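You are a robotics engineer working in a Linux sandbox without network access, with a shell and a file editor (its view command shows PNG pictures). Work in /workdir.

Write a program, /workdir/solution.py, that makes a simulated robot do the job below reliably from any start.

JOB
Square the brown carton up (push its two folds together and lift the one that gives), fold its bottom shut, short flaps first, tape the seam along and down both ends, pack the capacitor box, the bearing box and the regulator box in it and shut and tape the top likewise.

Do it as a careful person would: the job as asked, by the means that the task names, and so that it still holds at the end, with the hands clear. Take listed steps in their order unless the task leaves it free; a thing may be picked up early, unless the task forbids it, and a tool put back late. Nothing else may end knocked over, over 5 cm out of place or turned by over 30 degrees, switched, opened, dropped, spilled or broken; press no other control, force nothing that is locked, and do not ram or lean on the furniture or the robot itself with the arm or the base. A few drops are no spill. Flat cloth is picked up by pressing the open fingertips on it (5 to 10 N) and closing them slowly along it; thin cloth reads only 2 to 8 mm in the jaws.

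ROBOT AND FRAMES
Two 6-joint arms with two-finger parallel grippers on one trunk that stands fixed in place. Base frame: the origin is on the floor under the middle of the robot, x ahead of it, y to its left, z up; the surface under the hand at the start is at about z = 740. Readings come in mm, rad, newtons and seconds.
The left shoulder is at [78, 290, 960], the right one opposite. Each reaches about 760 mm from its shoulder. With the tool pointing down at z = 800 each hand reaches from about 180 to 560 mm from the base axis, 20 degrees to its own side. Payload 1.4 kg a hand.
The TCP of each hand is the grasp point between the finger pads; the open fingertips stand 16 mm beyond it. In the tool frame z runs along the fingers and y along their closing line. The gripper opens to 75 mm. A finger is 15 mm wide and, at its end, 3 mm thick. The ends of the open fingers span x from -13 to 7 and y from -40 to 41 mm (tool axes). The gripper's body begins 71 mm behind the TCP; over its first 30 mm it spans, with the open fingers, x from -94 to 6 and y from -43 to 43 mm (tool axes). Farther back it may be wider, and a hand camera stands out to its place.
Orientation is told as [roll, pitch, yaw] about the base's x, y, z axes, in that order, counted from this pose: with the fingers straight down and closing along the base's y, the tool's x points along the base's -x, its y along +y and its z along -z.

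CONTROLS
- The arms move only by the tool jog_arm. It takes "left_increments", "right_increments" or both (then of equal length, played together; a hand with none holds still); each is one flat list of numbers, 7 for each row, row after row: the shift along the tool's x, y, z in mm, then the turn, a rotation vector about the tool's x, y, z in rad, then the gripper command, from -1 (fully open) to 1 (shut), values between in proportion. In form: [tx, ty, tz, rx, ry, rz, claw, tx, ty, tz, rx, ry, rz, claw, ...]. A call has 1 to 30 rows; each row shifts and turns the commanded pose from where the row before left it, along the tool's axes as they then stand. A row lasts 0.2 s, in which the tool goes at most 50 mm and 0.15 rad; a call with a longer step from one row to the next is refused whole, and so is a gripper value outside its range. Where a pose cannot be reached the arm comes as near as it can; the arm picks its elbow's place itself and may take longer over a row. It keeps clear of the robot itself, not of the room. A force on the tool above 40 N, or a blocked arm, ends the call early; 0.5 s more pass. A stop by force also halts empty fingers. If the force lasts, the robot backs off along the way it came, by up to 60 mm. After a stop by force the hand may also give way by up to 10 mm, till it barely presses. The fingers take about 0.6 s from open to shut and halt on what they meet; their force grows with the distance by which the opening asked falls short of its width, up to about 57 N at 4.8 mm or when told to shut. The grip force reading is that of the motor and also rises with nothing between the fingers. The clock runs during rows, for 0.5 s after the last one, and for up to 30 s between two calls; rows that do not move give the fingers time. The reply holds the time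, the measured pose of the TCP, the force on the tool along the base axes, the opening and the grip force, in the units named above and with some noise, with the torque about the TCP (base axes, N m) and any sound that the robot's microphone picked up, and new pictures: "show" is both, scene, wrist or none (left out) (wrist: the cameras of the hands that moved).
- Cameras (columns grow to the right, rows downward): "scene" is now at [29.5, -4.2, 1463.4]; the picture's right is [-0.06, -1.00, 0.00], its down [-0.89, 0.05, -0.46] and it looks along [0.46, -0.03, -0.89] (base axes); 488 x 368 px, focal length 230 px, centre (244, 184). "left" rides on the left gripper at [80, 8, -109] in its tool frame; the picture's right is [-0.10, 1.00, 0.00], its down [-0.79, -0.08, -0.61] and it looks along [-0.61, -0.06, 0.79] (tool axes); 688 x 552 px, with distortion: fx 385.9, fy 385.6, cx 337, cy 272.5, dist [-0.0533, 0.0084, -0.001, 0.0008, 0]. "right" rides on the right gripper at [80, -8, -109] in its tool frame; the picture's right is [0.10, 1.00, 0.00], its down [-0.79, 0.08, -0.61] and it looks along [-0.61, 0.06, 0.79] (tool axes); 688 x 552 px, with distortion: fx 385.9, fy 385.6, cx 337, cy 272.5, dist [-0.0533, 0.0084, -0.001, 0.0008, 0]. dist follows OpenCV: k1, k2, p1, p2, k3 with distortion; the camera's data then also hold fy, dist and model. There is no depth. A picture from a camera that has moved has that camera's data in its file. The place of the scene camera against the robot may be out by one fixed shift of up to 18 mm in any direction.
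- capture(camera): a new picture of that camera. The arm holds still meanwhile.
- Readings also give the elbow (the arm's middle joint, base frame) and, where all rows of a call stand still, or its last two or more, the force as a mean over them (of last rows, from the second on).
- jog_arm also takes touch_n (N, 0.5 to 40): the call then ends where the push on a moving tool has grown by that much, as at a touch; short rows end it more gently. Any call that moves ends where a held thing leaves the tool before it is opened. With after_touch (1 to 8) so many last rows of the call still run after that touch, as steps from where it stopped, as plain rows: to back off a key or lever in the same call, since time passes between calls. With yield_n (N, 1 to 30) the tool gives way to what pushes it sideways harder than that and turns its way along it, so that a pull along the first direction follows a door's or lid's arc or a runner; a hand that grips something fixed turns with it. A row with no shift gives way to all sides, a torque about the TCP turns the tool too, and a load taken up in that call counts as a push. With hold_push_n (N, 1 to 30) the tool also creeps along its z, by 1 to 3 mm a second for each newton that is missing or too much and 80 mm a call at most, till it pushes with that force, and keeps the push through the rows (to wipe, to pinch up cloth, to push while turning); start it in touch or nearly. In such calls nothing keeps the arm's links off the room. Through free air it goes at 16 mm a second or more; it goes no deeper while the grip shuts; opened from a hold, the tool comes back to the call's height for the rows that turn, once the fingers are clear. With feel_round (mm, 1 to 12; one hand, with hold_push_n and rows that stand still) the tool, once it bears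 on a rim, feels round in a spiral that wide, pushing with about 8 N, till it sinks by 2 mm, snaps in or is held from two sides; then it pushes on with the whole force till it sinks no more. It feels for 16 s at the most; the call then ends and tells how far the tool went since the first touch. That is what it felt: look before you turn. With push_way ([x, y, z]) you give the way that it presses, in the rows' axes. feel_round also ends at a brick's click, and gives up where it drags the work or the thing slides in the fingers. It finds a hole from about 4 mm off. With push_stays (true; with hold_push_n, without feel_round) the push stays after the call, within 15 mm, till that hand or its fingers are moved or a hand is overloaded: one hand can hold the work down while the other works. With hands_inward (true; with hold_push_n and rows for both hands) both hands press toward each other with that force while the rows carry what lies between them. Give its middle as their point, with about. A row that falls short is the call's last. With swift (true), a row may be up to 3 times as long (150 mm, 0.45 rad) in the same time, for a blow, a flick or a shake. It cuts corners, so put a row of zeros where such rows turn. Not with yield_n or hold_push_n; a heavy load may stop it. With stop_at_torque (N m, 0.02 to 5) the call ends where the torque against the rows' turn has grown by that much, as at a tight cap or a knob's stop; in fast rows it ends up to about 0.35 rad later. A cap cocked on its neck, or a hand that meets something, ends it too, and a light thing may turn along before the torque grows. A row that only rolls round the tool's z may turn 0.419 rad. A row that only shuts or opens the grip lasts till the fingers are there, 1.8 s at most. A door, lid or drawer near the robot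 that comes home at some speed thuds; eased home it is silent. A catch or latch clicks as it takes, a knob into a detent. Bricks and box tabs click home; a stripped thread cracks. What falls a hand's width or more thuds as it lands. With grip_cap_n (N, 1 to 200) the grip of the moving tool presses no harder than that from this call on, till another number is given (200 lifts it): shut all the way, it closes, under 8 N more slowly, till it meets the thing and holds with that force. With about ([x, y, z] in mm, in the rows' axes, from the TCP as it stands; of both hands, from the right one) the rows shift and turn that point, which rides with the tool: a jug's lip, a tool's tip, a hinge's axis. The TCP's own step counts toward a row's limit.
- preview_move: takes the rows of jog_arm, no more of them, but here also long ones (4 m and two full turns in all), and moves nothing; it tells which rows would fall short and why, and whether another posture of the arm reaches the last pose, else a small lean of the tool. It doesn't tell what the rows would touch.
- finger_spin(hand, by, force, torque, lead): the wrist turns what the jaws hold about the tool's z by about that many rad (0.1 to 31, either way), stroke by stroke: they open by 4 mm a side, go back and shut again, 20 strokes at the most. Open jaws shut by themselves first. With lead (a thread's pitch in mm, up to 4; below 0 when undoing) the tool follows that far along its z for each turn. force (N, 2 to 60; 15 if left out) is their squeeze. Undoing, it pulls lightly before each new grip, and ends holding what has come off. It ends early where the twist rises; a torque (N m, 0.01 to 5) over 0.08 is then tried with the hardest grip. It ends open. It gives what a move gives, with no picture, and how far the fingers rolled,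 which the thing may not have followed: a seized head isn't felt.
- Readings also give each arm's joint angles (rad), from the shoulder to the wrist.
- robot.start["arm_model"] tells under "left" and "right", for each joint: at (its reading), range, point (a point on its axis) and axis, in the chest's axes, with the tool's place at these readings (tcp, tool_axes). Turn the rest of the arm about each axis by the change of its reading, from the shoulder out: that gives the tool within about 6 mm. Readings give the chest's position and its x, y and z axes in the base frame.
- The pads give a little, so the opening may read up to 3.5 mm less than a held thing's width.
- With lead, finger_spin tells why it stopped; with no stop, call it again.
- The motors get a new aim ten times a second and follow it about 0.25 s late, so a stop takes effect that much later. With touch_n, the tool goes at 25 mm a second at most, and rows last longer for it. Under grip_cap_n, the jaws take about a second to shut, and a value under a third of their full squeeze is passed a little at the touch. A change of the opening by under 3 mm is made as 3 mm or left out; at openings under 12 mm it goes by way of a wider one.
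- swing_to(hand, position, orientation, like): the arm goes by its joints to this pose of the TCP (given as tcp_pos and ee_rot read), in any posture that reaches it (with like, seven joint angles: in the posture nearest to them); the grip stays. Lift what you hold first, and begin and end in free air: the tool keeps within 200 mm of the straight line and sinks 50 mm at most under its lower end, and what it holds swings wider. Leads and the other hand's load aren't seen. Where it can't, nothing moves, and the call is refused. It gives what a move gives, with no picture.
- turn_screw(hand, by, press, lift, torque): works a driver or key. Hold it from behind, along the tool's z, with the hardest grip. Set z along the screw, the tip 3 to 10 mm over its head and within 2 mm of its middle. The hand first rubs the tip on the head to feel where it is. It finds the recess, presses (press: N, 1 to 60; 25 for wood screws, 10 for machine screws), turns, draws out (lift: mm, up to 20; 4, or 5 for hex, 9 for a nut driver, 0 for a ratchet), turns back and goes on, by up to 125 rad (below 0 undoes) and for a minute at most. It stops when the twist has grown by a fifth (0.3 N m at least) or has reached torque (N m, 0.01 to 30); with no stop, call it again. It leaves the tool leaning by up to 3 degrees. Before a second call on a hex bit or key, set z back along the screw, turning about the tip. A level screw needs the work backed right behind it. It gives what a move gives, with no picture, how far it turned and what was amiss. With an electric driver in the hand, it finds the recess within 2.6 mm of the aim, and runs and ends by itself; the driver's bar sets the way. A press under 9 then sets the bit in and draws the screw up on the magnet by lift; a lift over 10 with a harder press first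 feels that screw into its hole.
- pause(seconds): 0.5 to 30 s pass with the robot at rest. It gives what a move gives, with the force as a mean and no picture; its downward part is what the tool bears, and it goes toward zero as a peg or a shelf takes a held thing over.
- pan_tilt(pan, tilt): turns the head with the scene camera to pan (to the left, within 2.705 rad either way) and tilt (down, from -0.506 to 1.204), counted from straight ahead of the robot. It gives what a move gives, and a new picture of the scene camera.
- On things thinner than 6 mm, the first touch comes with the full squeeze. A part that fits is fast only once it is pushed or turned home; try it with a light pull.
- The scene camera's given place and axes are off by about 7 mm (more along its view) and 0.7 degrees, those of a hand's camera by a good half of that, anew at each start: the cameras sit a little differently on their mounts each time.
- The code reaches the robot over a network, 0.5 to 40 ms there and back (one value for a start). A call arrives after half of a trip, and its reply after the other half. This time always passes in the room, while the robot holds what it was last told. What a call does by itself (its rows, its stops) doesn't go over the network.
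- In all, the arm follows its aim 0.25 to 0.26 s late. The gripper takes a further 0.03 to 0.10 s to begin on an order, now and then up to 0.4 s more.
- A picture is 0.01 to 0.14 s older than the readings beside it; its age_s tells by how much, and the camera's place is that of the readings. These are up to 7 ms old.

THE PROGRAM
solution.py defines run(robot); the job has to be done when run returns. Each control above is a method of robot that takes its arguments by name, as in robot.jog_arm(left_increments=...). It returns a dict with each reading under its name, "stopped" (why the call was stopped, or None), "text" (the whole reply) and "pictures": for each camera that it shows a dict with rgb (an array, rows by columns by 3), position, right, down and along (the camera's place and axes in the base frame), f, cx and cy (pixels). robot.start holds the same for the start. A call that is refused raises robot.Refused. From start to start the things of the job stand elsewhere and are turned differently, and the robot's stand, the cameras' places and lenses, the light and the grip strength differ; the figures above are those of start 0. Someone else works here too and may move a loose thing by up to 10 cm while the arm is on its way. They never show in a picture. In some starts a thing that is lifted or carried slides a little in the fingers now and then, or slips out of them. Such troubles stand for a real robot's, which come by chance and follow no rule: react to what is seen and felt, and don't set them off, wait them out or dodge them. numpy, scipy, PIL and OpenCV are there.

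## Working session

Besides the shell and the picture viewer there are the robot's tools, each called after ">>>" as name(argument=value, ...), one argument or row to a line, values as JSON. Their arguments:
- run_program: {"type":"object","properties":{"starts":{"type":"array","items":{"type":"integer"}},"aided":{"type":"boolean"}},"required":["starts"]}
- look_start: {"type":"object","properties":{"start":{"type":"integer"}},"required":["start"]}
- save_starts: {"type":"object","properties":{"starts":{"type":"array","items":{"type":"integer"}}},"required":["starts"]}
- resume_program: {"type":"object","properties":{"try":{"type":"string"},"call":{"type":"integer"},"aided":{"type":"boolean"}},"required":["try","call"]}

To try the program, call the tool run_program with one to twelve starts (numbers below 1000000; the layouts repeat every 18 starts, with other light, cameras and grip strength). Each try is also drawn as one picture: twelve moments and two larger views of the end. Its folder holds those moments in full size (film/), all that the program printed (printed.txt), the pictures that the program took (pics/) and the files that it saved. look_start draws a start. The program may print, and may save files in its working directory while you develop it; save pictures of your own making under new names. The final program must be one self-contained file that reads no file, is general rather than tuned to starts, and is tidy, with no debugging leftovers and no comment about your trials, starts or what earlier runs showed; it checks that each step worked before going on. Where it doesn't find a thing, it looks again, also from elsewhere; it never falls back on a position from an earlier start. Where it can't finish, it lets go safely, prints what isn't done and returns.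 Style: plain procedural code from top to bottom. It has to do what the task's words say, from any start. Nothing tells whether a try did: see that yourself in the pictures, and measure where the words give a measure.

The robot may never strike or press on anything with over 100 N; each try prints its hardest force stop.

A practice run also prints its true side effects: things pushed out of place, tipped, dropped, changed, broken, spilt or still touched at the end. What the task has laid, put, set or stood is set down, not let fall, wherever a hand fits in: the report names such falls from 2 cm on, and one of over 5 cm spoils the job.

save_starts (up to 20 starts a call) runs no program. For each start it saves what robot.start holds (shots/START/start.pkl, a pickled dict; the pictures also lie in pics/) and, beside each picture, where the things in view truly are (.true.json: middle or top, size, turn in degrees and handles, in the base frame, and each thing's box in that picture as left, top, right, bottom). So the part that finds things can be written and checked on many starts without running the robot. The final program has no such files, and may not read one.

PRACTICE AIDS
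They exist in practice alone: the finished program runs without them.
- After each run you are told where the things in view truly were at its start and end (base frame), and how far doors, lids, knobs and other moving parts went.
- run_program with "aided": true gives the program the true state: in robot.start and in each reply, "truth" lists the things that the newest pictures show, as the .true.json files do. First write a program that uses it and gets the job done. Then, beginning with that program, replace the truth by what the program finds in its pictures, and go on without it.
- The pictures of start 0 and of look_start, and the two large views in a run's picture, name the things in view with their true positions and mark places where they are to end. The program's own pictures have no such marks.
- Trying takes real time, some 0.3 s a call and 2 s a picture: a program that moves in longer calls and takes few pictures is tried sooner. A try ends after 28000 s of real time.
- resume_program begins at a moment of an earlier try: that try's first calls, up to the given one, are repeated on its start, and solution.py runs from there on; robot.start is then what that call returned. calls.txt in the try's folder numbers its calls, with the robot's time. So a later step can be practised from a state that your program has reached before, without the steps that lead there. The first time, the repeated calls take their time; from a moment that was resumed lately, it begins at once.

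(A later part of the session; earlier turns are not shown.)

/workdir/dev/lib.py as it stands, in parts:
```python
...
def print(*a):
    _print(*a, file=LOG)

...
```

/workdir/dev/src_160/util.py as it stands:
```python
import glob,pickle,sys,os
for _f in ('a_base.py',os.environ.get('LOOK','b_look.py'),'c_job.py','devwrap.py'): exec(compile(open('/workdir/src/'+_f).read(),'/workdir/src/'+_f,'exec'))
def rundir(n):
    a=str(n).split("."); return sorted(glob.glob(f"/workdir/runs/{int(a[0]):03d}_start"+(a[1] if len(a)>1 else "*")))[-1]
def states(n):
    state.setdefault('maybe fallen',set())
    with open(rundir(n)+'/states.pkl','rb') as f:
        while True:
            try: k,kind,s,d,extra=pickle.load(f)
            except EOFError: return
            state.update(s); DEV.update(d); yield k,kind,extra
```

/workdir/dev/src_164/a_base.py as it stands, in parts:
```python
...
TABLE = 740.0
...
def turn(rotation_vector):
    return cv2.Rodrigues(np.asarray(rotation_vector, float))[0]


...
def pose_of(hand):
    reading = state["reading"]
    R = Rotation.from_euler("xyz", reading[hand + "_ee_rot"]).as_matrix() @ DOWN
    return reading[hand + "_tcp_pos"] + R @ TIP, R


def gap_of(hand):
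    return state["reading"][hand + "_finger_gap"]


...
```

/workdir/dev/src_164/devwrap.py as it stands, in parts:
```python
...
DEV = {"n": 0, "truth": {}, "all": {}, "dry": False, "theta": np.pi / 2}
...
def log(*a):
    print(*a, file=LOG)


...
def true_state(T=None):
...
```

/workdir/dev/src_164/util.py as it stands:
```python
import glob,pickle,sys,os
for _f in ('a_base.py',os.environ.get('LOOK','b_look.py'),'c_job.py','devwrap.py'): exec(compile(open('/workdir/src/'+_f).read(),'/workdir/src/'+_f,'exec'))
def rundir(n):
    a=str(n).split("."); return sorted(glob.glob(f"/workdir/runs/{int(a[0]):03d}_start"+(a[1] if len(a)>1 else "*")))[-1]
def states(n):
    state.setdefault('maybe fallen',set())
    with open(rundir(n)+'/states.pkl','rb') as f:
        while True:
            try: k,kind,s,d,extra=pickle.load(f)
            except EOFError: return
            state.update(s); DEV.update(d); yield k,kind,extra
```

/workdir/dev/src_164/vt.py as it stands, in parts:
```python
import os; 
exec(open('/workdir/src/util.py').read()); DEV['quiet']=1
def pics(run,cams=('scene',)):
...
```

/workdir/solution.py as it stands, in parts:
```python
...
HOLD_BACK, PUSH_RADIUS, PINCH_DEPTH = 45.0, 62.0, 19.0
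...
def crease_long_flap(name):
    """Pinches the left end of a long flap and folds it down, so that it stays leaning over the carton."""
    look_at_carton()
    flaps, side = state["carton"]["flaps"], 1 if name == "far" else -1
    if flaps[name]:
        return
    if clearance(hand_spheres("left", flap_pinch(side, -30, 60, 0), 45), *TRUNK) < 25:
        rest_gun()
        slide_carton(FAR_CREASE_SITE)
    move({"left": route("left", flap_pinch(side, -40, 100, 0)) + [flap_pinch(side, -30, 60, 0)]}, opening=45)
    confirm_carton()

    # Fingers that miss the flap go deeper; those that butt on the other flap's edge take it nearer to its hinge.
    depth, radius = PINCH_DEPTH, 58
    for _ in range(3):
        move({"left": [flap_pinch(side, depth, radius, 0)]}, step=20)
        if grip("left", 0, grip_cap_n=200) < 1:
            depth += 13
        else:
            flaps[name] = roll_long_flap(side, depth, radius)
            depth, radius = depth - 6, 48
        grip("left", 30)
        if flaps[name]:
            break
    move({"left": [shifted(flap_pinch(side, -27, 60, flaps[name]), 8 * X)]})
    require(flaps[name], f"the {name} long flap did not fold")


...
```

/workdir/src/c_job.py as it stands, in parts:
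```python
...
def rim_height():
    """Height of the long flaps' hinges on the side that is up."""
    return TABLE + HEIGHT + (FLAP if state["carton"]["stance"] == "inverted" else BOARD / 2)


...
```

```bash
cd /workdir && cp dev/final_164.py solution.py; f=$(ls -d runs/17*_start206 | tail -1); echo $f; grep -v " roll " $f/log.txt | sed 's/cap .*//' | cut -c1-170 | head -30
```

```text
runs/171_start206
  483 == fold the near long flap of the top t=738 real=0 | w=88 tf=46 tl=88 tr=88 [ 410. -188.  792.] yaw -84 
  490 rolled [-2.8 -1.8 -1.1] | w=88 tb=81 tf=48 tl=89 tr=89 [ 381. -269.  792.] yaw -62 
  494 == tape the top t=762 real=38 | w=88 tb=41 tf=48 tl=88 tr=88 [ 381. -274.  792.] yaw -62
  513 offset tape gun right [ 7. 10. -6.] [ 2. -4. -1.] 0.69 [ 404. -268.]
  517 gun held [ 9. -2. -5.]
  522 offset carton left [  3.   3. -10.] [4. 1. 1.] 0.94 [ 404. -268.]
  529 pressed [ 5.8 -3.3  4.5] | w=88 tb=90 tf=90 tl=90 tr=90 [ 404. -268.  792.] yaw -54
  531 filled -1 0.22 | w=88 tb=90 tf=90 tl=90 tr=90 [ 404. -268.  792.] yaw -54
  531 filled 1 0.16 | w=88 tb=90 tf=90 tl=90 tr=90 [ 404. -268.  792.] yaw -54
  533 sighted 0.45 | w=88 tb=90 tf=90 tl=90 tr=90 [ 404. -268.  792.] yaw -54 roller [170. -11.   7.] lean -6 true [170.  -9.   9.]
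  ## 539 ['heard: rip, snap, rip']
  559 sighted roller [-88.   7.] [-72.   6.] | w=88 tb=90 tf=90 tl=90 tr=90 [ 404. -268.  792.] yaw -54 roller [-76.   7.   9.] lean 53 true [-92.   6.  12.]
  ## 571 ['heard: snap, rip']
  ## 572 ['heard: snap']
  ## 576 ['heard: thud', 'stopped in row 3 (right hand): the held thing left the tool; the commanded pose is now the measured one']
  576 !! what was held slipped out of the fingers 0.0 0.0 | w=88 tb=90 tf=90 tl=90 tr=90 [ 407. -271.  792.] yaw -54
  600 offset tape gun right [-4. 14. -7.] [ 9. -6. -1.] 0.94 [ 407. -271.]
  601 at handle [ 1. -4.  7.] [-0. -1. -0.] | w=88 tb=90 tf=90 tr=90 [ 407. -271.  793.] yaw -54
  609 offset tape gun right [-3.  8. -4.] [ 4. -1.  1.] 0.73 [ 425. -261.]
  610 at handle [ 2. -2.  5.] [ 0. -1. -0.] | w=88 tb=90 tf=90 tl=90 tr=90 [ 425. -261.  792.] yaw -44
  618 offset tape gun right [-5. 15. -8.] [ 2. -3. -0.] 0.72 [ 425. -261.]
  619 at handle [ 3. -2.  3.] [-0. -0.  0.] | w=88 tb=90 tf=90 tl=90 tr=90 [ 425. -261.  792.] yaw -44
  627 offset tape gun right [ 3. 11.  3.] [ 5.  4. -2.] 0.47 [ 425. -261.]
  628 at handle [ 2. -1.  4.] [-0. -1. -0.] | w=88 tb=90 tf=90 tl=90 tr=90 [ 425. -261.  792.] yaw -44
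  636 offset tape gun right [2. 6. 2.] [ 9.  4. -1.] 0.64 [ 425. -261.]
  637 at handle [ 1. -2.  2.] [-0. -0. -0.] | w=88 tb=90 tf=90 tl=90 tr=90 [ 425. -261.  792.] yaw -44
  645 offset tape gun right [ 3.  6. -8.] [ 6. -0. -2.] 0.8 [ 425. -261.]
  646 at handle [ 2. -2.  4.] [-1. -1. -0.] | w=88 tb=90 tf=90 tl=90 tr=90 [ 425. -261.  792.] yaw -44
  662 offset tape gun right [ 8. 10. -6.] [ 2. -3. -2.] 0.69 [ 409. -264.]
  666 gun held [10. -1. -5.]
```

```bash
cd /workdir/src && NODRY=1 ./mk 1 170.206 483 && sed -i 's/depth, radius = PINCH_DEPTH, 58/depth, radius = PINCH_DEPTH + 1, 61/' ../solution.py && grep -c "PINCH_DEPTH + 1, 61" ../solution.py
```

```text
(no output)
```

>>> resume_program(
  try="170_start206",
  call=483,
  aided=true,
)

```text
start 206: the program ran to its end; ended at 763 s after 11 calls; force stops 0; side effects: pk gun is still touched; picture: runs/172_start206/film.png
truly, at the start (base frame, mm): brown carton middle [539.0, -193.0, 742.0], turned -103.0 degrees; capacitor box middle [351.0, -29.0, 758.0], turned 142.0 degrees; brown carton inside top [496.0, -183.0, 818.0], turned -103.0 degrees; bearing box middle [372.0, 69.0, 754.0], turned 58.0 degrees; regulator box middle [543.0, 102.0, 762.0], turned -100.0 degrees; brown carton front bottom flap middle [453.0, -173.0, 742.0], turned to 0.0 degrees (shut 90.0, open 0.0); brown carton left bottom flap middle [464.0, -140.0, 748.0], turned to 0.0 degrees (shut 90.0, open 0.0); brown carton back bottom flap middle [418.0, -319.0, 751.0], turned to 0.0 degrees (shut 90.0, open 0.0); brown carton right bottom flap middle [414.0, -354.0, 744.0], turned to -0.0 degrees (shut 90.0, open 0.0); brown carton left wall middle [547.0, -159.0, 748.0], turned to 2.0 degrees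 (shut 90.0, open 0.0); brown carton back wall middle [505.0, -339.0, 751.0], turned to 178.0 degrees (shut 90.0, open 0.0); brown carton left top flap middle [630.0, -179.0, 748.0], turned to 0.0 degrees (shut 90.0, open 0.0); brown carton front top flap middle [626.0, -214.0, 742.0], turned to 0.0 degrees (shut 90.0, open 0.0); brown carton back top flap middle [591.0, -360.0, 751.0], turned to 0.0 degrees (shut 90.0, open 0.0)
truly, at the end (base frame, mm): brown carton middle [446.0, -238.0, 792.0], turned -63.0 degrees; capacitor box middle [432.0, -257.0, 764.0], turned 118.0 degrees; regulator box middle [376.0, -277.0, 768.0], turned 116.0 degrees; red tape gun middle [455.0, -545.0, 936.0], turned -51.0 degrees; brown carton left top flap middle [346.0, -209.0, 840.0], turned to 88.5 degrees (shut 90.0, open 0.0); brown carton left wall middle [327.0, -176.0, 792.0], turned to 87.9 degrees (shut 90.0, open 0.0); brown carton back top flap middle [334.0, -301.0, 872.0], turned to 41.1 degrees (shut 90.0, open 0.0); brown carton front top flap middle [421.0, -251.0, 869.0], turned to 47.6 degrees (shut 90.0, open 0.0); brown carton back wall middle [312.0, -313.0, 792.0], turned to 92.1 degrees (shut 90.0, open 0.0); brown carton right top flap middle [411.0, -342.0, 840.0], turned to 88.3 degrees (shut 90.0, open 0.0); brown carton right wall middle [430.0, -375.0, 792.0], turned to 87.9 degrees (shut 90.0, open 0.0); brown carton right bottom flap middle [411.0, -342.0, 745.0], turned to 89.7 degrees (shut 90.0, open 0.0)
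truly, parts that move: brown carton front bottom flap turns from 90 (shut) to 0 (open) degrees: 0 at the start, 0 to 0 on the way, 0 at the end; brown carton left bottom flap turns from 90 (shut) to 0 (open) degrees: 0 at the start, 0 to 0 on the way, 0 at the end; brown carton back bottom flap turns from 90 (shut) to 0 (open) degrees: 0 at the start, 0 to 0 on the way, 0 at the end; brown carton right bottom flap turns from 90 (shut) to 0 (open) degrees: -0 at the start, -0 to 89.7 on the way, 89.7 at the end; brown carton left wall turns from 90 (shut) to 0 (open) degrees: 2 at the start, 2 to 87.9 on the way, 87.9 at the end; brown carton back wall turns from 90 (shut) to 0 (open) degrees: 178 at the start, 92.1 to 178 on the way, 92.1 at the end; brown carton left top flap turns from 90 (shut) to 0 (open) degrees: 0 at the start, 0 to 88.8 on the way, 88.5 at the end; brown carton front top flap turns from 90 (shut) to 0 (open) degrees: 0 at the start, 0 to 47.7 on the way, 47.6 at the end
```

```bash
cd /workdir && cp dev/final_164.py solution.py; f=$(ls -d runs/17*_start206 | tail -1); echo $f; grep -v " roll " $f/log.txt | sed 's/cap .*//' | cut -c1-170 | head -30; cd src; ./tr 172.206 487-505 l | sed 's/cap.*//' | cut -c1-170
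```

```text
runs/172_start206
  483 == fold the near long flap of the top t=738 real=0 | w=88 tf=46 tl=88 tr=88 [ 410. -188.  792.] yaw -84 
  490 rolled [-2.7 -1.5 -1.2] | w=88 tb=81 tf=48 tl=89 tr=89 [ 378. -270.  792.] yaw -63 
  494 == tape the top t=763 real=46 | w=88 tb=41 tf=48 tl=88 tr=88 [ 379. -276.  792.] yaw -63
  487 l [ 329. -107.  903.] rel [-89. -72. 163.] F [-3.  3. -1.] g 44.5 | w=88 tf=46 tl=88 tr=88 [ 410. -189.  792.] yaw -84 
  488 l [ 330. -107.  903.] rel [-88. -72. 163.] F [-2.  1.  0.] g 2.7 | w=88 tb=-3 tf=46 tl=88 tr=88 [ 410. -189.  792.] yaw -85 
  489 l [ 302. -224.  905.] rel [-85. -69. 165.] F [-1.  5.  3.] g 2.4 | w=88 tf=46 tl=88 tr=88 [ 408. -253.  792.] yaw -54 
  490 l [ 345. -196.  842.] rel [-81.   4. 102.] F [1. 0. 8.] g 2.7 | w=88 tb=81 tf=48 tl=89 tr=89 [ 378. -270.  792.] yaw -63 
  492 l [ 326. -213.  894.] rel [-81. -19. 154.] F [-0.  1. -0.] g 2.4 | w=88 tb=42 tf=48 tl=88 tr=88 [ 379. -276.  796.] yaw -63 
  493 l [ 325. -210.  886.] rel [-83. -18. 146.] F [ 0. -0. -1.] g 29.6 | w=88 tb=41 tf=48 tl=88 tr=88 [ 379. -276.  792.] yaw -63 
  494 l [ 306. -173.  883.] rel [-125.  -17.  143.] F [ 1. -3. -2.] g 29.6 | w=88 tb=41 tf=48 tl=88 tr=88 [ 379. -276.  792.] yaw -63 
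```

```bash
cd /workdir/src; NODRY=1 ./mk 1 170.206 483; sed -i 's/depth, radius = PINCH_DEPTH, 58/depth, radius = PINCH_DEPTH + 1, 61/' ../solution.py; grep -c "PINCH_DEPTH + 1, 61" ../solution.py
```

```text
1
```

>>> resume_program(
  try="170_start206",
  call=483,
  aided=true,
)

```text
start 206: the program ran to its end; ended at 763 s after 11 calls; force stops 0; side effects: pk gun is still touched; picture: runs/173_start206/film.png
truly, at the start (base frame, mm): brown carton middle [539.0, -193.0, 742.0], turned -103.0 degrees; capacitor box middle [351.0, -29.0, 758.0], turned 142.0 degrees; brown carton inside top [496.0, -183.0, 818.0], turned -103.0 degrees; bearing box middle [372.0, 69.0, 754.0], turned 58.0 degrees; regulator box middle [543.0, 102.0, 762.0], turned -100.0 degrees; brown carton front bottom flap middle [453.0, -173.0, 742.0], turned to 0.0 degrees (shut 90.0, open 0.0); brown carton left bottom flap middle [464.0, -140.0, 748.0], turned to 0.0 degrees (shut 90.0, open 0.0); brown carton back bottom flap middle [418.0, -319.0, 751.0], turned to 0.0 degrees (shut 90.0, open 0.0); brown carton right bottom flap middle [414.0, -354.0, 744.0], turned to -0.0 degrees (shut 90.0, open 0.0); brown carton left wall middle [547.0, -159.0, 748.0], turned to 2.0 degrees (shut 90.0, open 0.0); brown carton back wall middle [505.0, -339.0, 751.0], turned to 178.0 degrees (shut 90.0, open 0.0); brown carton left top flap middle [630.0, -179.0, 748.0], turned to 0.0 degrees (shut 90.0, open 0.0); brown carton front top flap middle [626.0, -214.0, 742.0], turned to 0.0 degrees (shut 90.0, open 0.0); brown carton back top flap middle [591.0, -360.0, 751.0], turned to 0.0 degrees (shut 90.0, open 0.0)
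truly, at the end (base frame, mm): brown carton middle [456.0, -231.0, 792.0], turned -61.0 degrees; capacitor box middle [443.0, -250.0, 764.0], turned 120.0 degrees; regulator box middle [387.0, -271.0, 768.0], turned 117.0 degrees; red tape gun middle [455.0, -545.0, 936.0], turned -51.0 degrees; brown carton left top flap middle [356.0, -205.0, 840.0], turned to 88.5 degrees (shut 90.0, open 0.0); brown carton left wall middle [336.0, -172.0, 792.0], turned to 87.8 degrees (shut 90.0, open 0.0); brown carton back top flap middle [345.0, -298.0, 873.0], turned to 39.1 degrees (shut 90.0, open 0.0); brown carton front top flap middle [431.0, -244.0, 869.0], turned to 47.7 degrees (shut 90.0, open 0.0); brown carton back wall middle [324.0, -309.0, 792.0], turned to 92.2 degrees (shut 90.0, open 0.0); brown carton right top flap middle [424.0, -335.0, 840.0], turned to 88.3 degrees (shut 90.0, open 0.0); brown carton right wall middle [443.0, -368.0, 792.0], turned to 87.8 degrees (shut 90.0, open 0.0); brown carton right bottom flap middle [424.0, -335.0, 745.0], turned to 89.7 degrees (shut 90.0, open 0.0)
truly, parts that move: brown carton front bottom flap turns from 90 (shut) to 0 (open) degrees: 0 at the start, 0 to 0 on the way, 0 at the end; brown carton left bottom flap turns from 90 (shut) to 0 (open) degrees: 0 at the start, 0 to 0 on the way, 0 at the end; brown carton back bottom flap turns from 90 (shut) to 0 (open) degrees: 0 at the start, 0 to 0 on the way, 0 at the end; brown carton right bottom flap turns from 90 (shut) to 0 (open) degrees: -0 at the start, -0 to 89.7 on the way, 89.7 at the end; brown carton left wall turns from 90 (shut) to 0 (open) degrees: 2 at the start, 2 to 87.8 on the way, 87.8 at the end; brown carton back wall turns from 90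 (shut) to 0 (open) degrees: 178 at the start, 92.2 to 178 on the way, 92.2 at the end; brown carton left top flap turns from 90 (shut) to 0 (open) degrees: 0 at the start, 0 to 89.4 on the way, 88.5 at the end; brown carton front top flap turns from 90 (shut) to 0 (open) degrees: 0 at the start, 0 to 79.9 on the way, 47.7 at the end
```

```bash
cd /workdir && cp dev/final_164.py solution.py; f=$(ls -d runs/17*_start206 | tail -1); echo $f; grep -v " roll " $f/log.txt | sed 's/cap .*//' | cut -c1-170 | head -30; cd src; ./tr 173.206 487-505 l | sed 's/cap.*//' | cut -c1-170
```

```text
runs/173_start206
  483 == fold the near long flap of the top t=738 real=0 | w=88 tf=46 tl=88 tr=88 [ 410. -188.  792.] yaw -84 
  490 rolled [-0.3 -2.5 -0.2] | w=88 tb=69 tf=76 tl=89 tr=89 [ 395. -266.  796.] yaw -61 tilt [ 2. 88. -0.] 
  494 == tape the top t=763 real=42 | w=88 tb=39 tf=48 tl=88 tr=88 [ 390. -270.  792.] yaw -61
  487 l [ 330. -108.  907.] rel [-88. -72. 167.] F [-3.  3. -0.] g 44.5 | w=88 tf=46 tl=88 tr=88 [ 410. -189.  792.] yaw -84 
  488 l [ 330. -109.  906.] rel [-87. -71. 166.] F [-2.  1.  1.] g 2.7 | w=88 tb=-2 tf=46 tl=88 tr=88 [ 410. -189.  792.] yaw -84 
  489 l [ 303. -224.  908.] rel [-84. -70. 168.] F [-0.  5.  2.] g 2.4 | w=88 tf=46 tl=88 tr=88 [ 409. -252.  793.] yaw -55 
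  490 l [ 355. -194.  858.] rel [-82.  -0. 118.] F [ 2.  3. 11.] g 3.7 | w=88 tb=69 tf=76 tl=89 tr=89 [ 395. -266.  796.] yaw -61 tilt [ 2. 88. -0.] 
  492 l [ 334. -210.  896.] rel [-80. -21. 156.] F [ 1. -1. -0.] g 2.4 | w=88 tb=40 tf=48 tl=88 tr=88 [ 390. -271.  795.] yaw -61 
  493 l [ 332. -209.  890.] rel [-82. -21. 150.] F [ 1. -0. -1.] g 29.6 | w=88 tb=39 tf=48 tl=88 tr=88 [ 390. -270.  792.] yaw -61 
  494 l [ 309. -171.  882.] rel [-126.  -24.  142.] F [ 2. -3. -3.] g 29.6 | w=88 tb=39 tf=48 tl=88 tr=88 [ 390. -270.  792.] yaw -61 
```

```bash
cd /workdir && grep -n -A8 "^def rim_height" src/c_job.py | cut -d- -f2-; for v in 072 077 086 095 110; do grep -n "radius = \|PINCH_RADIUS\|PINCH_DEPTH =" dev/src_$v/*.py | cut -c1-150| head -3; done; cat > dev/crease.py <<'E'
exec(open('/workdir/src/util.py').read())
out=[]
for pat in sys.argv[1:]:
  for f in sorted(glob.glob(f'/workdir/runs/{pat}_start*/log.txt')):
    L={int(l.split()[0]):l for l in open(f) if ' rolled [' in l}
    if not L: continue
    name=f.split('/')[3].replace('_start','.')
    try:
        for k,kind,extra in states(name):
            if kind!='jog_arm' or 'near' not in DEV['step']: continue
            if k+1 in L:
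                t=true_state(); rel=turn(-t['yaw']*Z)@(pose_of('left')[0]-t['at']); t0=t
            if k in L:
                t=true_state(); top='top' in DEV['step']; A=dict((a,int(x)) for a,x in re.findall(r' ([tb][bf])=(-?\d+)',L[k]))
                near,far=(A.get('tb'),A.get('tf')) if top else (A.get('bf'),A.get('bb'))
                if top and near<far-15: near,far=far,near
                out.append((name,top,rel[2]+TABLE-rim_height(),rel[0]+110,near,far,(turn(-t0['yaw']*Z)@(t['at']-t0['at']))[1],gap_of('left')))
            if k>max(L): break
    except Exception as ex: print(name,repr(ex))
for top in (0,1):
    D=np.array([o[2:] for o in out if o[1]==top],float)
    if not len(D): continue
    print('top' if top else 'bottom',len(D))
    for n,c in zip(('radius','depth','near','far','slid across','gap'),D.T): print('  ',n,np.percentile(c,[0,10,50,90,100]))
    print('   near vs radius,depth',np.linalg.lstsq(np.c_[D[D[:,2]>74,:2],np.ones((D[:,2]>74).sum())],D[D[:,2]>74,2],rcond=None)[0]*10,'(x0.1)')
E
python3 dev/crease.py '1[1-7]?'
```

```text
310:def rim_height():
    """Height of the long flaps' hinges on the side that is up."""
    return TABLE + HEIGHT + (FLAP if state["carton"]["stance"] == "inverted" else BOARD / 2)


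def long_hinge(side):
    """Middle of the hinge of the far (side 1) or the near (side -1) long flap."""
    carton, (along, across) = state["carton"], carton_axes()
    wall = WIDTH * blend(along, across, np.degrees(carton["skew"]))
dev/src_095/c_job.py:412:    depth, radius = 19, 58
dev/src_095/c_job.py:419:            depth, radius = depth - 6, 48
dev/src_110/a_base.py:35:HOLD_BACK, PUSH_RADIUS, PINCH_DEPTH = 45.0, 62.0, 19.0
dev/src_110/c_job.py:423:    depth, radius = PINCH_DEPTH, 58
dev/src_110/c_job.py:430:            depth, radius = depth - 6, 48
bottom 58
   radius [55.  58.1 63.  68.4 70.3]
   depth [-0.6  3.2  8.  13.8 17.2]
   near [79.  79.7 81.  84.  86. ]
   far [42. 43. 46. 47. 48.]
   slid across [-11.7  -5.7  -1.6   1.5   4.7]
   gap [2.1 2.4 2.5 2.7 2.8]
   near vs radius,depth [  0.6   0.7 771.7] (x0.1)
top 49
   radius [55.5 59.7 63.3 67.7 71.3]
   depth [ 7.6 11.8 16.  23.1 25.7]
   near [51. 80. 82. 84. 85.]
   far [43. 43. 46. 48. 76.]
   slid across [-35.7 -15.4  -0.3   2.1   3.3]
   gap [2.1 2.3 2.6 2.7 7.1]
   near vs radius,depth [  0.6   0.2 775.5] (x0.1)
```

```bash
cd /workdir/src; sed -i 's/depth, radius = PINCH_DEPTH, 58/depth, radius = PINCH_DEPTH, 52/; s/depth, radius = depth - 6, 48/depth, radius = depth - 6, 46/' c_job.py; NODRY=1 ./mk; grep -n "depth, radius = " ../solution.py
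```

```text
1243:    depth, radius = PINCH_DEPTH, 52
1250:            depth, radius = depth - 6, 46
```

>>> run_program(
  starts=[206,298,299,300,301,302,303,304],
  aided=true,
)

```text
start 206: the program ran to its end; ended at 891 s after 583 calls; force stops 0; side effects: none; picture: runs/174_start206/film.png
truly, at the start (base frame, mm): brown carton middle [539.0, -193.0, 742.0], turned -103.0 degrees; capacitor box middle [351.0, -29.0, 758.0], turned 142.0 degrees; brown carton inside top [496.0, -183.0, 818.0], turned -103.0 degrees; bearing box middle [372.0, 69.0, 754.0], turned 58.0 degrees; regulator box middle [543.0, 102.0, 762.0], turned -100.0 degrees; brown carton front bottom flap middle [453.0, -173.0, 742.0], turned to 0.0 degrees (shut 90.0, open 0.0); brown carton left bottom flap middle [464.0, -140.0, 748.0], turned to 0.0 degrees (shut 90.0, open 0.0); brown carton back bottom flap middle [418.0, -319.0, 751.0], turned to 0.0 degrees (shut 90.0, open 0.0); brown carton right bottom flap middle [414.0, -354.0, 744.0], turned to -0.0 degrees (shut 90.0, open 0.0); brown carton left wall middle [547.0, -159.0, 748.0], turned to 2.0 degrees (shut 90.0, open 0.0); brown carton back wall middle [505.0, -339.0, 751.0], turned to 178.0 degrees (shut 90.0, open 0.0); brown carton left top flap middle [630.0, -179.0, 748.0], turned to 0.0 degrees (shut 90.0, open 0.0); brown carton front top flap middle [626.0, -214.0, 742.0], turned to 0.0 degrees (shut 90.0, open 0.0); brown carton back top flap middle [591.0, -360.0, 751.0], turned to 0.0 degrees (shut 90.0, open 0.0)
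truly, at the end (base frame, mm): brown carton middle [519.0, -75.0, 792.0], turned -91.0 degrees; brown carton left wall middle [444.0, 36.0, 792.0], turned to 87.5 degrees (shut 90.0, open 0.0)
truly, parts that move: brown carton front bottom flap turns from 90 (shut) to 0 (open) degrees: 0 at the start, -9.3 to 90.3 on the way, 90.1 at the end; brown carton left bottom flap turns from 90 (shut) to 0 (open) degrees: 0 at the start, 0 to 165.1 on the way, 89.7 at the end; brown carton back bottom flap turns from 90 (shut) to 0 (open) degrees: 0 at the start, -2.7 to 90.3 on the way, 90.1 at the end; brown carton right bottom flap turns from 90 (shut) to 0 (open) degrees: -0 at the start, -0 to 155 on the way, 89.7 at the end; brown carton left wall turns from 90 (shut) to 0 (open) degrees: 2 at the start, 2 to 135 on the way, 87.5 at the end; brown carton back wall turns from 90 (shut) to 0 (open) degrees: 178 at the start, 45 to 178 on the way, 92.5 at the end; brown carton left top flap turns from 90 (shut) to 0 (open) degrees: 0 at the start, -3.4 to 163.2 on the way, 90 at the end; brown carton front top flap turns from 90 (shut) to 0 (open) degrees: 0 at the start, -1 to 90.3 on the way, 90.3 at the end

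start 298: the program ran to its end; ended at 942 s after 625 calls; force stops 0; side effects: none; picture: runs/174_start298/film.png
truly, at the start (base frame, mm): brown carton middle [290.0, -125.0, 742.0], turned -90.0 degrees; capacitor box middle [424.0, 26.0, 758.0], turned -12.0 degrees; brown carton inside top [245.0, -125.0, 818.0], turned -90.0 degrees; bearing box middle [283.0, 155.0, 754.0], turned -90.0 degrees; regulator box middle [427.0, 170.0, 762.0], turned -36.0 degrees; brown carton left wall middle [290.0, -90.0, 748.0], turned to 2.0 degrees (shut 90.0, open 0.0); brown carton back wall middle [290.0, -275.0, 751.0], turned to 178.0 degrees (shut 90.0, open 0.0); brown carton front bottom flap middle [201.0, -125.0, 742.0], turned to 0.0 degrees (shut 90.0, open 0.0); brown carton left bottom flap middle [205.0, -90.0, 748.0], turned to 0.0 degrees (shut 90.0, open 0.0); brown carton back bottom flap middle [201.0, -275.0, 751.0], turned to 0.0 degrees (shut 90.0, open 0.0); brown carton front top flap middle [379.0, -125.0, 742.0], turned to 0.0 degrees (shut 90.0, open 0.0); brown carton left top flap middle [375.0, -90.0, 748.0], turned to 0.0 degrees (shut 90.0, open 0.0); brown carton back top flap middle [379.0, -275.0, 751.0], turned to 0.0 degrees (shut 90.0, open 0.0); carton leaflet middle [669.0, -200.0, 873.0], turned -90.0 degrees
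truly, at the end (base frame, mm): brown carton middle [511.0, -72.0, 792.0], turned -89.0 degrees; red tape gun middle [298.0, -563.0, 769.0], turned 15.0 degrees; brown carton left wall middle [431.0, 38.0, 792.0], turned to 89.9 degrees (shut 90.0, open 0.0); brown carton left top flap middle [432.0, 0.0, 839.0], turned to 90.9 degrees (shut 90.0, open 0.0)
truly, parts that move: brown carton left wall turns from 90 (shut) to 0 (open) degrees: 2 at the start, 2 to 135 on the way, 89.9 at the end; brown carton back wall turns from 90 (shut) to 0 (open) degrees: 178 at the start, 45 to 178 on the way, 90.1 at the end; brown carton front bottom flap turns from 90 (shut) to 0 (open) degrees: 0 at the start, -9.5 to 90.6 on the way, 90.2 at the end; brown carton left bottom flap turns from 90 (shut) to 0 (open) degrees: 0 at the start, 0 to 172 on the way, 91 at the end; brown carton back bottom flap turns from 90 (shut) to 0 (open) degrees: 0 at the start, -3.5 to 90.2 on the way, 90 at the end; brown carton front top flap turns from 90 (shut) to 0 (open) degrees: 0 at the start, -3.4 to 90 on the way, 90 at the end; brown carton left top flap turns from 90 (shut) to 0 (open) degrees: 0 at the start, 0 to 172 on the way, 90.9 at the end; brown carton back top flap turns from 90 (shut) to 0 (open) degrees: 0 at the start, -8.5 to 90.4 on the way, 90.3 at the end

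start 299: the program ran to its end; ended at 933 s after 630 calls; force stops 0; side effects: none; picture: runs/174_start299/film.png
truly, at the start (base frame, mm): brown carton middle [340.0, -143.0, 742.0], turned -88.0 degrees; capacitor box middle [232.0, 101.0, 758.0], turned -39.0 degrees; brown carton inside top [296.0, -145.0, 818.0], turned -88.0 degrees; bearing box middle [504.0, 117.0, 754.0], turned 130.0 degrees; regulator box middle [437.0, 233.0, 762.0], turned -48.0 degrees; brown carton left bottom flap middle [254.0, -112.0, 748.0], turned to 0.0 degrees (shut 90.0, open 0.0); brown carton left wall middle [339.0, -108.0, 748.0], turned to 2.0 degrees (shut 90.0, open 0.0); brown carton front bottom flap middle [251.0, -147.0, 742.0], turned to 0.0 degrees (shut 90.0, open 0.0); brown carton left top flap middle [423.0, -105.0, 748.0], turned to 0.0 degrees (shut 90.0, open 0.0); brown carton front top flap middle [429.0, -140.0, 742.0], turned to 0.0 degrees (shut 90.0, open 0.0); brown carton back wall middle [346.0, -293.0, 751.0], turned to 178.0 degrees (shut 90.0, open 0.0); brown carton back bottom flap middle [258.0, -297.0, 751.0], turned to 0.0 degrees (shut 90.0, open 0.0); brown carton back top flap middle [435.0, -289.0, 751.0], turned to 0.0 degrees (shut 90.0, open 0.0)
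truly, at the end (base frame, mm): brown carton middle [501.0, -60.0, 792.0], turned -87.0 degrees; red tape gun middle [363.0, -552.0, 769.0], turned 1.0 degrees; brown carton left wall middle [417.0, 44.0, 792.0], turned to 87.4 degrees (shut 90.0, open 0.0); brown carton left top flap middle [421.0, 6.0, 836.0], turned to 95.0 degrees (shut 90.0, open 0.0)
truly, parts that move: brown carton left bottom flap turns from 90 (shut) to 0 (open) degrees: 0 at the start, 0 to 172 on the way, 91 at the end; brown carton left wall turns from 90 (shut) to 0 (open) degrees: 2 at the start, 2 to 135 on the way, 87.4 at the end; brown carton front bottom flap turns from 90 (shut) to 0 (open) degrees: 0 at the start, -5.8 to 90.3 on the way, 90 at the end; brown carton left top flap turns from 90 (shut) to 0 (open) degrees: 0 at the start, 0 to 172 on the way, 95 at the end; brown carton front top flap turns from 90 (shut) to 0 (open) degrees: 0 at the start, -7.1 to 90.4 on the way, 90.4 at the end; brown carton back wall turns from 90 (shut) to 0 (open) degrees: 178 at the start, 45 to 178 on the way, 92.6 at the end; brown carton back bottom flap turns from 90 (shut) to 0 (open) degrees: 0 at the start, -6.5 to 90.3 on the way, 90.1 at the end; brown carton back top flap turns from 90 (shut) to 0 (open) degrees: 0 at the start, -4.4 to 90.3 on the way, 90.3 at the end

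start 300: the program ran to its end; ended at 944 s after 646 calls; force stops 0; side effects: none; picture: runs/174_start300/film.png
truly, at the start (base frame, mm): brown carton middle [437.0, -228.0, 742.0], turned -83.0 degrees; capacitor box middle [405.0, -35.0, 758.0], turned -55.0 degrees; brown carton inside top [393.0, -233.0, 818.0], turned -83.0 degrees; bearing box middle [550.0, -30.0, 754.0], turned -40.0 degrees; regulator box middle [605.0, 68.0, 762.0], turned -153.0 degrees; brown carton back bottom flap middle [367.0, -387.0, 751.0], turned to 0.0 degrees (shut 90.0, open 0.0); brown carton front bottom flap middle [349.0, -239.0, 742.0], turned to 0.0 degrees (shut 90.0, open 0.0); brown carton back wall middle [455.0, -377.0, 751.0], turned to 178.0 degrees (shut 90.0, open 0.0); brown carton left bottom flap middle [349.0, -203.0, 748.0], turned to 0.0 degrees (shut 90.0, open 0.0); brown carton left wall middle [433.0, -193.0, 748.0], turned to 2.0 degrees (shut 90.0, open 0.0); brown carton back top flap middle [543.0, -366.0, 751.0], turned to 0.0 degrees (shut 90.0, open 0.0); brown carton front top flap middle [525.0, -217.0, 742.0], turned to 0.0 degrees (shut 90.0, open 0.0); brown carton left top flap middle [517.0, -183.0, 748.0], turned to 0.0 degrees (shut 90.0, open 0.0); red tape gun middle [496.0, -626.0, 769.0], turned 8.0 degrees
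truly, at the end (base frame, mm): brown carton middle [517.0, -79.0, 792.0], turned -92.0 degrees; red tape gun middle [490.0, -635.0, 769.0], turned 7.0 degrees; brown carton left wall middle [443.0, 33.0, 792.0], turned to 88.0 degrees (shut 90.0, open 0.0)
truly, parts that move: brown carton back bottom flap turns from 90 (shut) to 0 (open) degrees: 0 at the start, -5.9 to 90.1 on the way, 90 at the end; brown carton front bottom flap turns from 90 (shut) to 0 (open) degrees: 0 at the start, -11.2 to 90.4 on the way, 90 at the end; brown carton back wall turns from 90 (shut) to 0 (open) degrees: 178 at the start, 47.2 to 178 on the way, 92 at the end; brown carton left bottom flap turns from 90 (shut) to 0 (open) degrees: 0 at the start, 0 to 166.7 on the way, 89.7 at the end; brown carton left wall turns from 90 (shut) to 0 (open) degrees: 2 at the start, 2 to 132.8 on the way, 88 at the end; brown carton back top flap turns from 90 (shut) to 0 (open) degrees: 0 at the start, -8.3 to 90.5 on the way, 90.4 at the end; brown carton front top flap turns from 90 (shut) to 0 (open) degrees: 0 at the start, -6.1 to 90 on the way, 90 at the end; brown carton left top flap turns from 90 (shut) to 0 (open) degrees: 0 at the start, -1.4 to 164.7 on the way, 91.2 at the end

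start 301: the program ran to its end; ended at 944 s after 618 calls; force stops 0; side effects: none; picture: runs/174_start301/film.png
truly, at the start (base frame, mm): brown carton middle [468.0, -87.0, 742.0], turned -102.0 degrees; capacitor box middle [257.0, 167.0, 758.0], turned -68.0 degrees; brown carton inside top [425.0, -78.0, 818.0], turned -102.0 degrees; bearing box middle [605.0, 115.0, 754.0], turned -73.0 degrees; regulator box middle [409.0, 190.0, 762.0], turned 120.0 degrees; brown carton back bottom flap middle [350.0, -215.0, 751.0], turned to 0.0 degrees (shut 90.0, open 0.0); brown carton front bottom flap middle [381.0, -69.0, 742.0], turned to 0.0 degrees (shut 90.0, open 0.0); brown carton left bottom flap middle [392.0, -35.0, 748.0], turned to 0.0 degrees (shut 90.0, open 0.0); brown carton back wall middle [437.0, -234.0, 751.0], turned to 178.0 degrees (shut 90.0, open 0.0); brown carton left wall middle [475.0, -53.0, 748.0], turned to 2.0 degrees (shut 90.0, open 0.0); brown carton back top flap middle [524.0, -252.0, 751.0], turned to 0.0 degrees (shut 90.0, open 0.0); brown carton front top flap middle [555.0, -106.0, 742.0], turned to 0.0 degrees (shut 90.0, open 0.0); brown carton left top flap middle [559.0, -70.0, 748.0], turned to 0.0 degrees (shut 90.0, open 0.0)
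truly, at the end (base frame, mm): brown carton middle [507.0, -63.0, 792.0], turned -87.0 degrees; red tape gun middle [412.0, -568.0, 769.0], turned 13.0 degrees; brown carton left wall middle [426.0, 42.0, 792.0], turned to 87.4 degrees (shut 90.0, open 0.0); brown carton left top flap middle [429.0, 4.0, 836.0], turned to 94.8 degrees (shut 90.0, open 0.0)
truly, parts that move: brown carton back bottom flap turns from 90 (shut) to 0 (open) degrees: 0 at the start, -6 to 90.4 on the way, 90.2 at the end; brown carton front bottom flap turns from 90 (shut) to 0 (open) degrees: 0 at the start, -5.9 to 90.5 on the way, 90.2 at the end; brown carton left bottom flap turns from 90 (shut) to 0 (open) degrees: 0 at the start, 0 to 172 on the way, 94.2 at the end; brown carton back wall turns from 90 (shut) to 0 (open) degrees: 178 at the start, 45.2 to 178 on the way, 92.6 at the end; brown carton left wall turns from 90 (shut) to 0 (open) degrees: 2 at the start, 2 to 134.8 on the way, 87.4 at the end; brown carton back top flap turns from 90 (shut) to 0 (open) degrees: 0 at the start, -3.4 to 90.4 on the way, 90.4 at the end; brown carton front top flap turns from 90 (shut) to 0 (open) degrees: 0 at the start, -5 to 90.4 on the way, 90.4 at the end; brown carton left top flap turns from 90 (shut) to 0 (open) degrees: 0 at the start, -0.2 to 172 on the way, 94.8 at the end

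start 302: the program ran to its end; ended at 972 s after 641 calls; force stops 0; side effects: none; picture: runs/174_start302/film.png
truly, at the start (base frame, mm): brown carton middle [417.0, -188.0, 742.0], turned -61.0 degrees; capacitor box middle [414.0, 105.0, 758.0], turned -90.0 degrees; brown carton inside top [378.0, -210.0, 818.0], turned -61.0 degrees; bearing box middle [513.0, 166.0, 754.0], turned 126.0 degrees; regulator box middle [618.0, -21.0, 762.0], turned -139.0 degrees; brown carton left bottom flap middle [325.0, -199.0, 748.0], turned to 0.0 degrees (shut 90.0, open 0.0); brown carton front bottom flap middle [339.0, -231.0, 742.0], turned to 0.0 degrees (shut 90.0, open 0.0); brown carton left wall middle [400.0, -158.0, 748.0], turned to 2.0 degrees (shut 90.0, open 0.0); brown carton back bottom flap middle [412.0, -362.0, 751.0], turned to 0.0 degrees (shut 90.0, open 0.0); brown carton back wall middle [489.0, -319.0, 751.0], turned to 178.0 degrees (shut 90.0, open 0.0); brown carton left top flap middle [474.0, -116.0, 748.0], turned to 0.0 degrees (shut 90.0, open 0.0); brown carton front top flap middle [495.0, -145.0, 742.0], turned to 0.0 degrees (shut 90.0, open 0.0); brown carton back top flap middle [567.0, -276.0, 751.0], turned to 0.0 degrees (shut 90.0, open 0.0)
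truly, at the end (base frame, mm): brown carton middle [509.0, -65.0, 792.0], turned -88.0 degrees; red tape gun middle [469.0, -622.0, 769.0], turned 4.0 degrees; brown carton left wall middle [428.0, 41.0, 792.0], turned to 87.4 degrees (shut 90.0, open 0.0); brown carton left top flap middle [431.0, 3.0, 836.0], turned to 95.1 degrees (shut 90.0, open 0.0)
truly, parts that move: brown carton left bottom flap turns from 90 (shut) to 0 (open) degrees: 0 at the start, 0 to 172 on the way, 89.8 at the end; brown carton front bottom flap turns from 90 (shut) to 0 (open) degrees: 0 at the start, -7.1 to 90.5 on the way, 90.2 at the end; brown carton left wall turns from 90 (shut) to 0 (open) degrees: 2 at the start, 2 to 135 on the way, 87.4 at the end; brown carton back bottom flap turns from 90 (shut) to 0 (open) degrees: 0 at the start, -5.1 to 90.4 on the way, 90.2 at the end; brown carton back wall turns from 90 (shut) to 0 (open) degrees: 178 at the start, 45 to 178 on the way, 92.6 at the end; brown carton left top flap turns from 90 (shut) to 0 (open) degrees: 0 at the start, 0 to 172 on the way, 95.1 at the end; brown carton front top flap turns from 90 (shut) to 0 (open) degrees: 0 at the start, -4.9 to 90.2 on the way, 90.1 at the end; brown carton back top flap turns from 90 (shut) to 0 (open) degrees: 0 at the start, -6.6 to 90.4 on the way, 90.3 at the end

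start 303: the program ran to its end; ended at 979 s after 643 calls; force stops 0; side effects: none; picture: runs/174_start303/film.png
truly, at the start (base frame, mm): brown carton middle [350.0, 5.0, 742.0], turned -85.0 degrees; capacitor box middle [532.0, 264.0, 758.0], turned 0.0 degrees; brown carton inside top [306.0, 2.0, 818.0], turned -85.0 degrees; bearing box middle [614.0, 100.0, 754.0], turned 90.0 degrees; regulator box middle [438.0, 223.0, 762.0], turned 109.0 degrees; brown carton back bottom flap middle [274.0, -151.0, 751.0], turned to 0.0 degrees (shut 90.0, open 0.0); brown carton front bottom flap middle [262.0, -2.0, 742.0], turned to 0.0 degrees (shut 90.0, open 0.0); brown carton left bottom flap middle [263.0, 33.0, 748.0], turned to 0.0 degrees (shut 90.0, open 0.0); brown carton back wall middle [362.0, -144.0, 751.0], turned to 178.0 degrees (shut 90.0, open 0.0); brown carton left wall middle [348.0, 40.0, 748.0], turned to 2.0 degrees (shut 90.0, open 0.0); brown carton left top flap middle [432.0, 47.0, 748.0], turned to 0.0 degrees (shut 90.0, open 0.0); brown carton back top flap middle [451.0, -137.0, 751.0], turned to 0.0 degrees (shut 90.0, open 0.0); brown carton front top flap middle [439.0, 12.0, 742.0], turned to 0.0 degrees (shut 90.0, open 0.0)
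truly, at the end (base frame, mm): brown carton middle [511.0, -64.0, 792.0], turned -88.0 degrees; red tape gun middle [529.0, -498.0, 769.0], turned 26.0 degrees; brown carton left wall middle [429.0, 42.0, 792.0], turned to 87.4 degrees (shut 90.0, open 0.0); brown carton left top flap middle [432.0, 4.0, 836.0], turned to 95.1 degrees (shut 90.0, open 0.0)
truly, parts that move: brown carton back bottom flap turns from 90 (shut) to 0 (open) degrees: 0 at the start, -5.2 to 90.5 on the way, 90.2 at the end; brown carton front bottom flap turns from 90 (shut) to 0 (open) degrees: 0 at the start, -8.7 to 90.5 on the way, 90.1 at the end; brown carton left bottom flap turns from 90 (shut) to 0 (open) degrees: 0 at the start, 0 to 172 on the way, 89.8 at the end; brown carton back wall turns from 90 (shut) to 0 (open) degrees: 178 at the start, 45 to 178 on the way, 92.6 at the end; brown carton left wall turns from 90 (shut) to 0 (open) degrees: 2 at the start, 2 to 135 on the way, 87.4 at the end; brown carton left top flap turns from 90 (shut) to 0 (open) degrees: 0 at the start, 0 to 172 on the way, 95.1 at the end; brown carton back top flap turns from 90 (shut) to 0 (open) degrees: 0 at the start, -3.8 to 90.5 on the way, 90.4 at the end; brown carton front top flap turns from 90 (shut) to 0 (open) degrees: 0 at the start, -5.4 to 90.5 on the way, 90.4 at the end

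start 304: the program ran to its end; ended at 202 s after 144 calls; force stops 0; side effects: spares right bottom is still touched; picture: runs/174_start304/film.png
truly, at the start (base frame, mm): brown carton middle [375.0, -67.0, 742.0], turned -87.0 degrees; capacitor box middle [365.0, 196.0, 758.0], turned -130.0 degrees; brown carton inside top [330.0, -69.0, 818.0], turned -87.0 degrees; bearing box middle [471.0, 190.0, 754.0], turned 100.0 degrees; regulator box middle [423.0, 92.0, 762.0], turned 172.0 degrees; brown carton left bottom flap middle [288.0, -36.0, 748.0], turned to 0.0 degrees (shut 90.0, open 0.0); brown carton front bottom flap middle [286.0, -72.0, 742.0], turned to 0.0 degrees (shut 90.0, open 0.0); brown carton left wall middle [373.0, -32.0, 748.0], turned to 2.0 degrees (shut 90.0, open 0.0); brown carton back bottom flap middle [293.0, -221.0, 751.0], turned to 0.0 degrees (shut 90.0, open 0.0); brown carton back wall middle [382.0, -217.0, 751.0], turned to 178.0 degrees (shut 90.0, open 0.0); brown carton left top flap middle [458.0, -28.0, 748.0], turned to 0.0 degrees (shut 90.0, open 0.0); brown carton front top flap middle [463.0, -63.0, 742.0], turned to 0.0 degrees (shut 90.0, open 0.0); brown carton back top flap middle [471.0, -213.0, 751.0], turned to 0.0 degrees (shut 90.0, open 0.0); red tape gun middle [374.0, -470.0, 769.0], turned 10.0 degrees; carton leaflet middle [748.0, -53.0, 873.0], turned -87.0 degrees
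truly, at the end (base frame, mm): brown carton middle [361.0, -345.0, 783.0], turned -114.0 degrees; capacitor box middle [288.0, 280.0, 758.0], turned 177.0 degrees; bearing box middle [284.0, 398.0, 754.0], turned 177.0 degrees; regulator box middle [386.0, 327.0, 762.0], turned 178.0 degrees; brown carton back wall middle [300.0, -361.0, 923.0], turned to 105.7 degrees (shut 90.0, open 0.0); brown carton back bottom flap middle [223.0, -328.0, 893.0], turned to -0.0 degrees (shut 90.0, open 0.0); brown carton back top flap middle [376.0, -394.0, 953.0], turned to -0.4 degrees (shut 90.0, open 0.0); brown carton left bottom flap middle [301.0, -219.0, 824.0], turned to -0.0 degrees (shut 90.0, open 0.0); brown carton left wall middle [375.0, -250.0, 852.0], turned to 74.3 degrees (shut 90.0, open 0.0); brown carton front bottom flap middle [283.0, -312.0, 754.0], turned to 1.8 degrees (shut 90.0, open 0.0); brown carton left top flap middle [448.0, -283.0, 880.0], turned to 1.1 degrees (shut 90.0, open 0.0); brown carton front top flap middle [437.0, -378.0, 813.0], turned to 0.7 degrees (shut 90.0, open 0.0)
truly, parts that move: brown carton left bottom flap turns from 90 (shut) to 0 (open) degrees: 0 at the start, 0 to 0 on the way, -0 at the end; brown carton front bottom flap turns from 90 (shut) to 0 (open) degrees: 0 at the start, 0 to 1.8 on the way, 1.8 at the end; brown carton left wall turns from 90 (shut) to 0 (open) degrees: 2 at the start, 2 to 134.6 on the way, 74.3 at the end; brown carton back bottom flap turns from 90 (shut) to 0 (open) degrees: 0 at the start, 0 to 0 on the way, -0 at the end; brown carton back wall turns from 90 (shut) to 0 (open) degrees: 178 at the start, 45.4 to 178 on the way, 105.7 at the end; brown carton left top flap turns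 from 90 (shut) to 0 (open) degrees: 0 at the start, 0 to 5.8 on the way, 1.1 at the end; brown carton front top flap turns from 90 (shut) to 0 (open) degrees: 0 at the start, 0 to 0.7 on the way, 0.7 at the end; brown carton back top flap turns from 90 (shut) to 0 (open) degrees: 0 at the start, -2.5 to 0 on the way, -0.4 at the end
```

```bash
cd /workdir && cp dev/final_164.py solution.py; python3 dev/crease.py 174; python3 dev/landing.py 174; grep "!!" runs/174_start*/log.txt | cut -c10-110; grep -h "== tape the" runs/174*/log.txt | grep -o " [tb][bf]=[0-9]*" | grep -v "=9[0-9]\|=8[0-9]\|=[0-9]$" | cut -d= -f2 | sort -n | uniq -c | tr '\n' ';' | tr -s ' '
```

```text
bottom 7
   radius [50.3 51.5 57.1 59.3 60.8]
   depth [ 1.8  4.4  6.7 11.2 15. ]
   near [80.  80.  81.  81.4 82. ]
   far [44.  44.6 46.  47.  47. ]
   slid across [-9.8 -6.6 -1.9  0.8  1.1]
   gap [2.4 2.5 2.5 2.7 2.7]
   near vs radius,depth [ -1.3   0.4 878.4] (x0.1)
top 7
   radius [50.1 51.1 56.9 60.1 62.7]
   depth [ 8.6 10.3 14.  18.8 25.5]
   near [79.  79.6 80.  81.4 82. ]
   far [45.  45.6 46.  47.4 48. ]
   slid across [-2.3 -1.8 -1.   0.3  1. ]
   gap [2.4 2.5 2.5 2.7 2.7]
   near vs radius,depth [ -0.4   1.1 813.3] (x0.1)
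174.206 edge 1 | free -25/-17 x-141 | 3N -21/-14 -27/-18 x-126 | 7N -33/-29 -46/-41 -57/-52 | moved 7
174.206 edge 0 | free -29/-21 x-135 | 3N -23/-16 -30/-22 x-126 | 7N -33/-27 -46/-41 -61/-58 | moved 3
174.298 edge 1 | free -27/-18 -29/-21 x-137 | 3N -25/-18 -26/-19 x-126 | 7N -35/-28 -46/-40 -59/-53 | moved 5
174.298 edge 0 | free -27/-18 -30/-21 x-132 | 3N -28/-19 x-126 | 7N -32/-24 -46/-39 -60/-54 | moved 1
174.299 edge 1 | free -29/-20 x-143 | 3N -19/-13 -26/-19 -29/-21 x-126 | 7N -41/-35 -39/-34 -35/-28 -39/-34 -55/-48 | moved 1
174.299 edge 1 | free -23/-13 -28/-19 x-132 | 3N -28/-19 x-126 | 7N -30/-23 -46/-38 -58/-51 | moved 0
174.300 edge 1 | free -26/-16 x-146 | 3N -16/-6 -25/-14 -28/-16 x-125 | 7N -40/-28 -39/-29 -35/-23 -39/-27 -49/-35 -53/-37 | moved 21
174.300 edge 0 | free -33/-20 -33/-20 x-140 | 3N -26/-13 x-126 | 7N -33/-18 -44/-27 -58/-41 | moved 10
174.301 edge 0 | free -27/-16 x-142 | 3N -21/-9 -27/-15 x-126 | 7N -40/-29 -38/-29 -45/-34 -56/-46 | moved 5
174.301 edge -2 | free -33/-20 x-142 | 3N -21/-8 -29/-16 x-125 | 7N -40/-29 -39/-27 -43/-30 -58/-46 | moved 1
174.302 edge -2 | free -29/-15 x-139 | 3N -25/-11 -28/-15 x-127 | 7N -39/-26 -47/-35 -60/-46 | moved 2
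174.302 edge -3 | free -33/-19 x-138 | 3N -25/-10 -31/-14 x-125 | 7N -36/-21 -46/-30 -61/-46 | moved 4
174.303 edge -2 | free -30/-16 -35/-20 x-131 | 3N -31/-16 x-126 | 7N -33/-17 -45/-31 -60/-46 | moved 5
174.303 edge -2 | free -30/-18 -32/-20 x-129 | 3N -31/-17 x-125 | 7N -32/-18 -46/-33 -60/-47 | moved 0
start298/log.txt:  309 !! the capacitor box is not between the fingers 60.9 59.6 | w=90  [358. -26. 7
start299/log.txt:  48 !! a box is still in the way 57.4 0.0 | w=2  [ 343. -218.  747.] yaw -88
start300/log.txt:  349 !! what was held slipped out of the fingers 0.0 60.1 | w=87 br=94 [358. -16. 7
start302/log.txt:  322 !! the capacitor box is not between the fingers 60.9 59.7 | w=87 bl=94 [364. -
start304/log.txt:  66 !! a move fell short 0.0 74.5 | w=75 bf=2 [ 330. -352.  853.] yaw -113 tilt [ 0
start304/log.txt:  79 !! a move fell short 74.9 74.5 | w=75 bf=2 [ 330. -352.  853.] yaw -113 tilt [ 
start304/log.txt:  92 !! a move fell short 74.9 74.5 | w=74 bf=2 [ 330. -353.  853.] yaw -113 tilt [ 
start304/log.txt:  105 !! a move fell short 74.9 74.5 | w=74 bf=2 [ 330. -353.  853.] yaw -114 tilt [
start304/log.txt:  118 !! a move fell short 74.9 74.5 | w=74 bf=2 [ 330. -353.  853.] yaw -114 tilt [
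start304/log.txt:  131 !! a move fell short 74.9 74.5 | w=74 bf=2 [ 330. -353.  853.] yaw -114 tilt [
start304/log.txt:  144 !! a move fell short 74.9 74.5 | w=74 bf=2 [ 330. -353.  853.] yaw -114 tilt [
 2 40; 5 41; 3 42; 3 43; 2 44; 2 45; 6 46; 4 47; 1 48;
```

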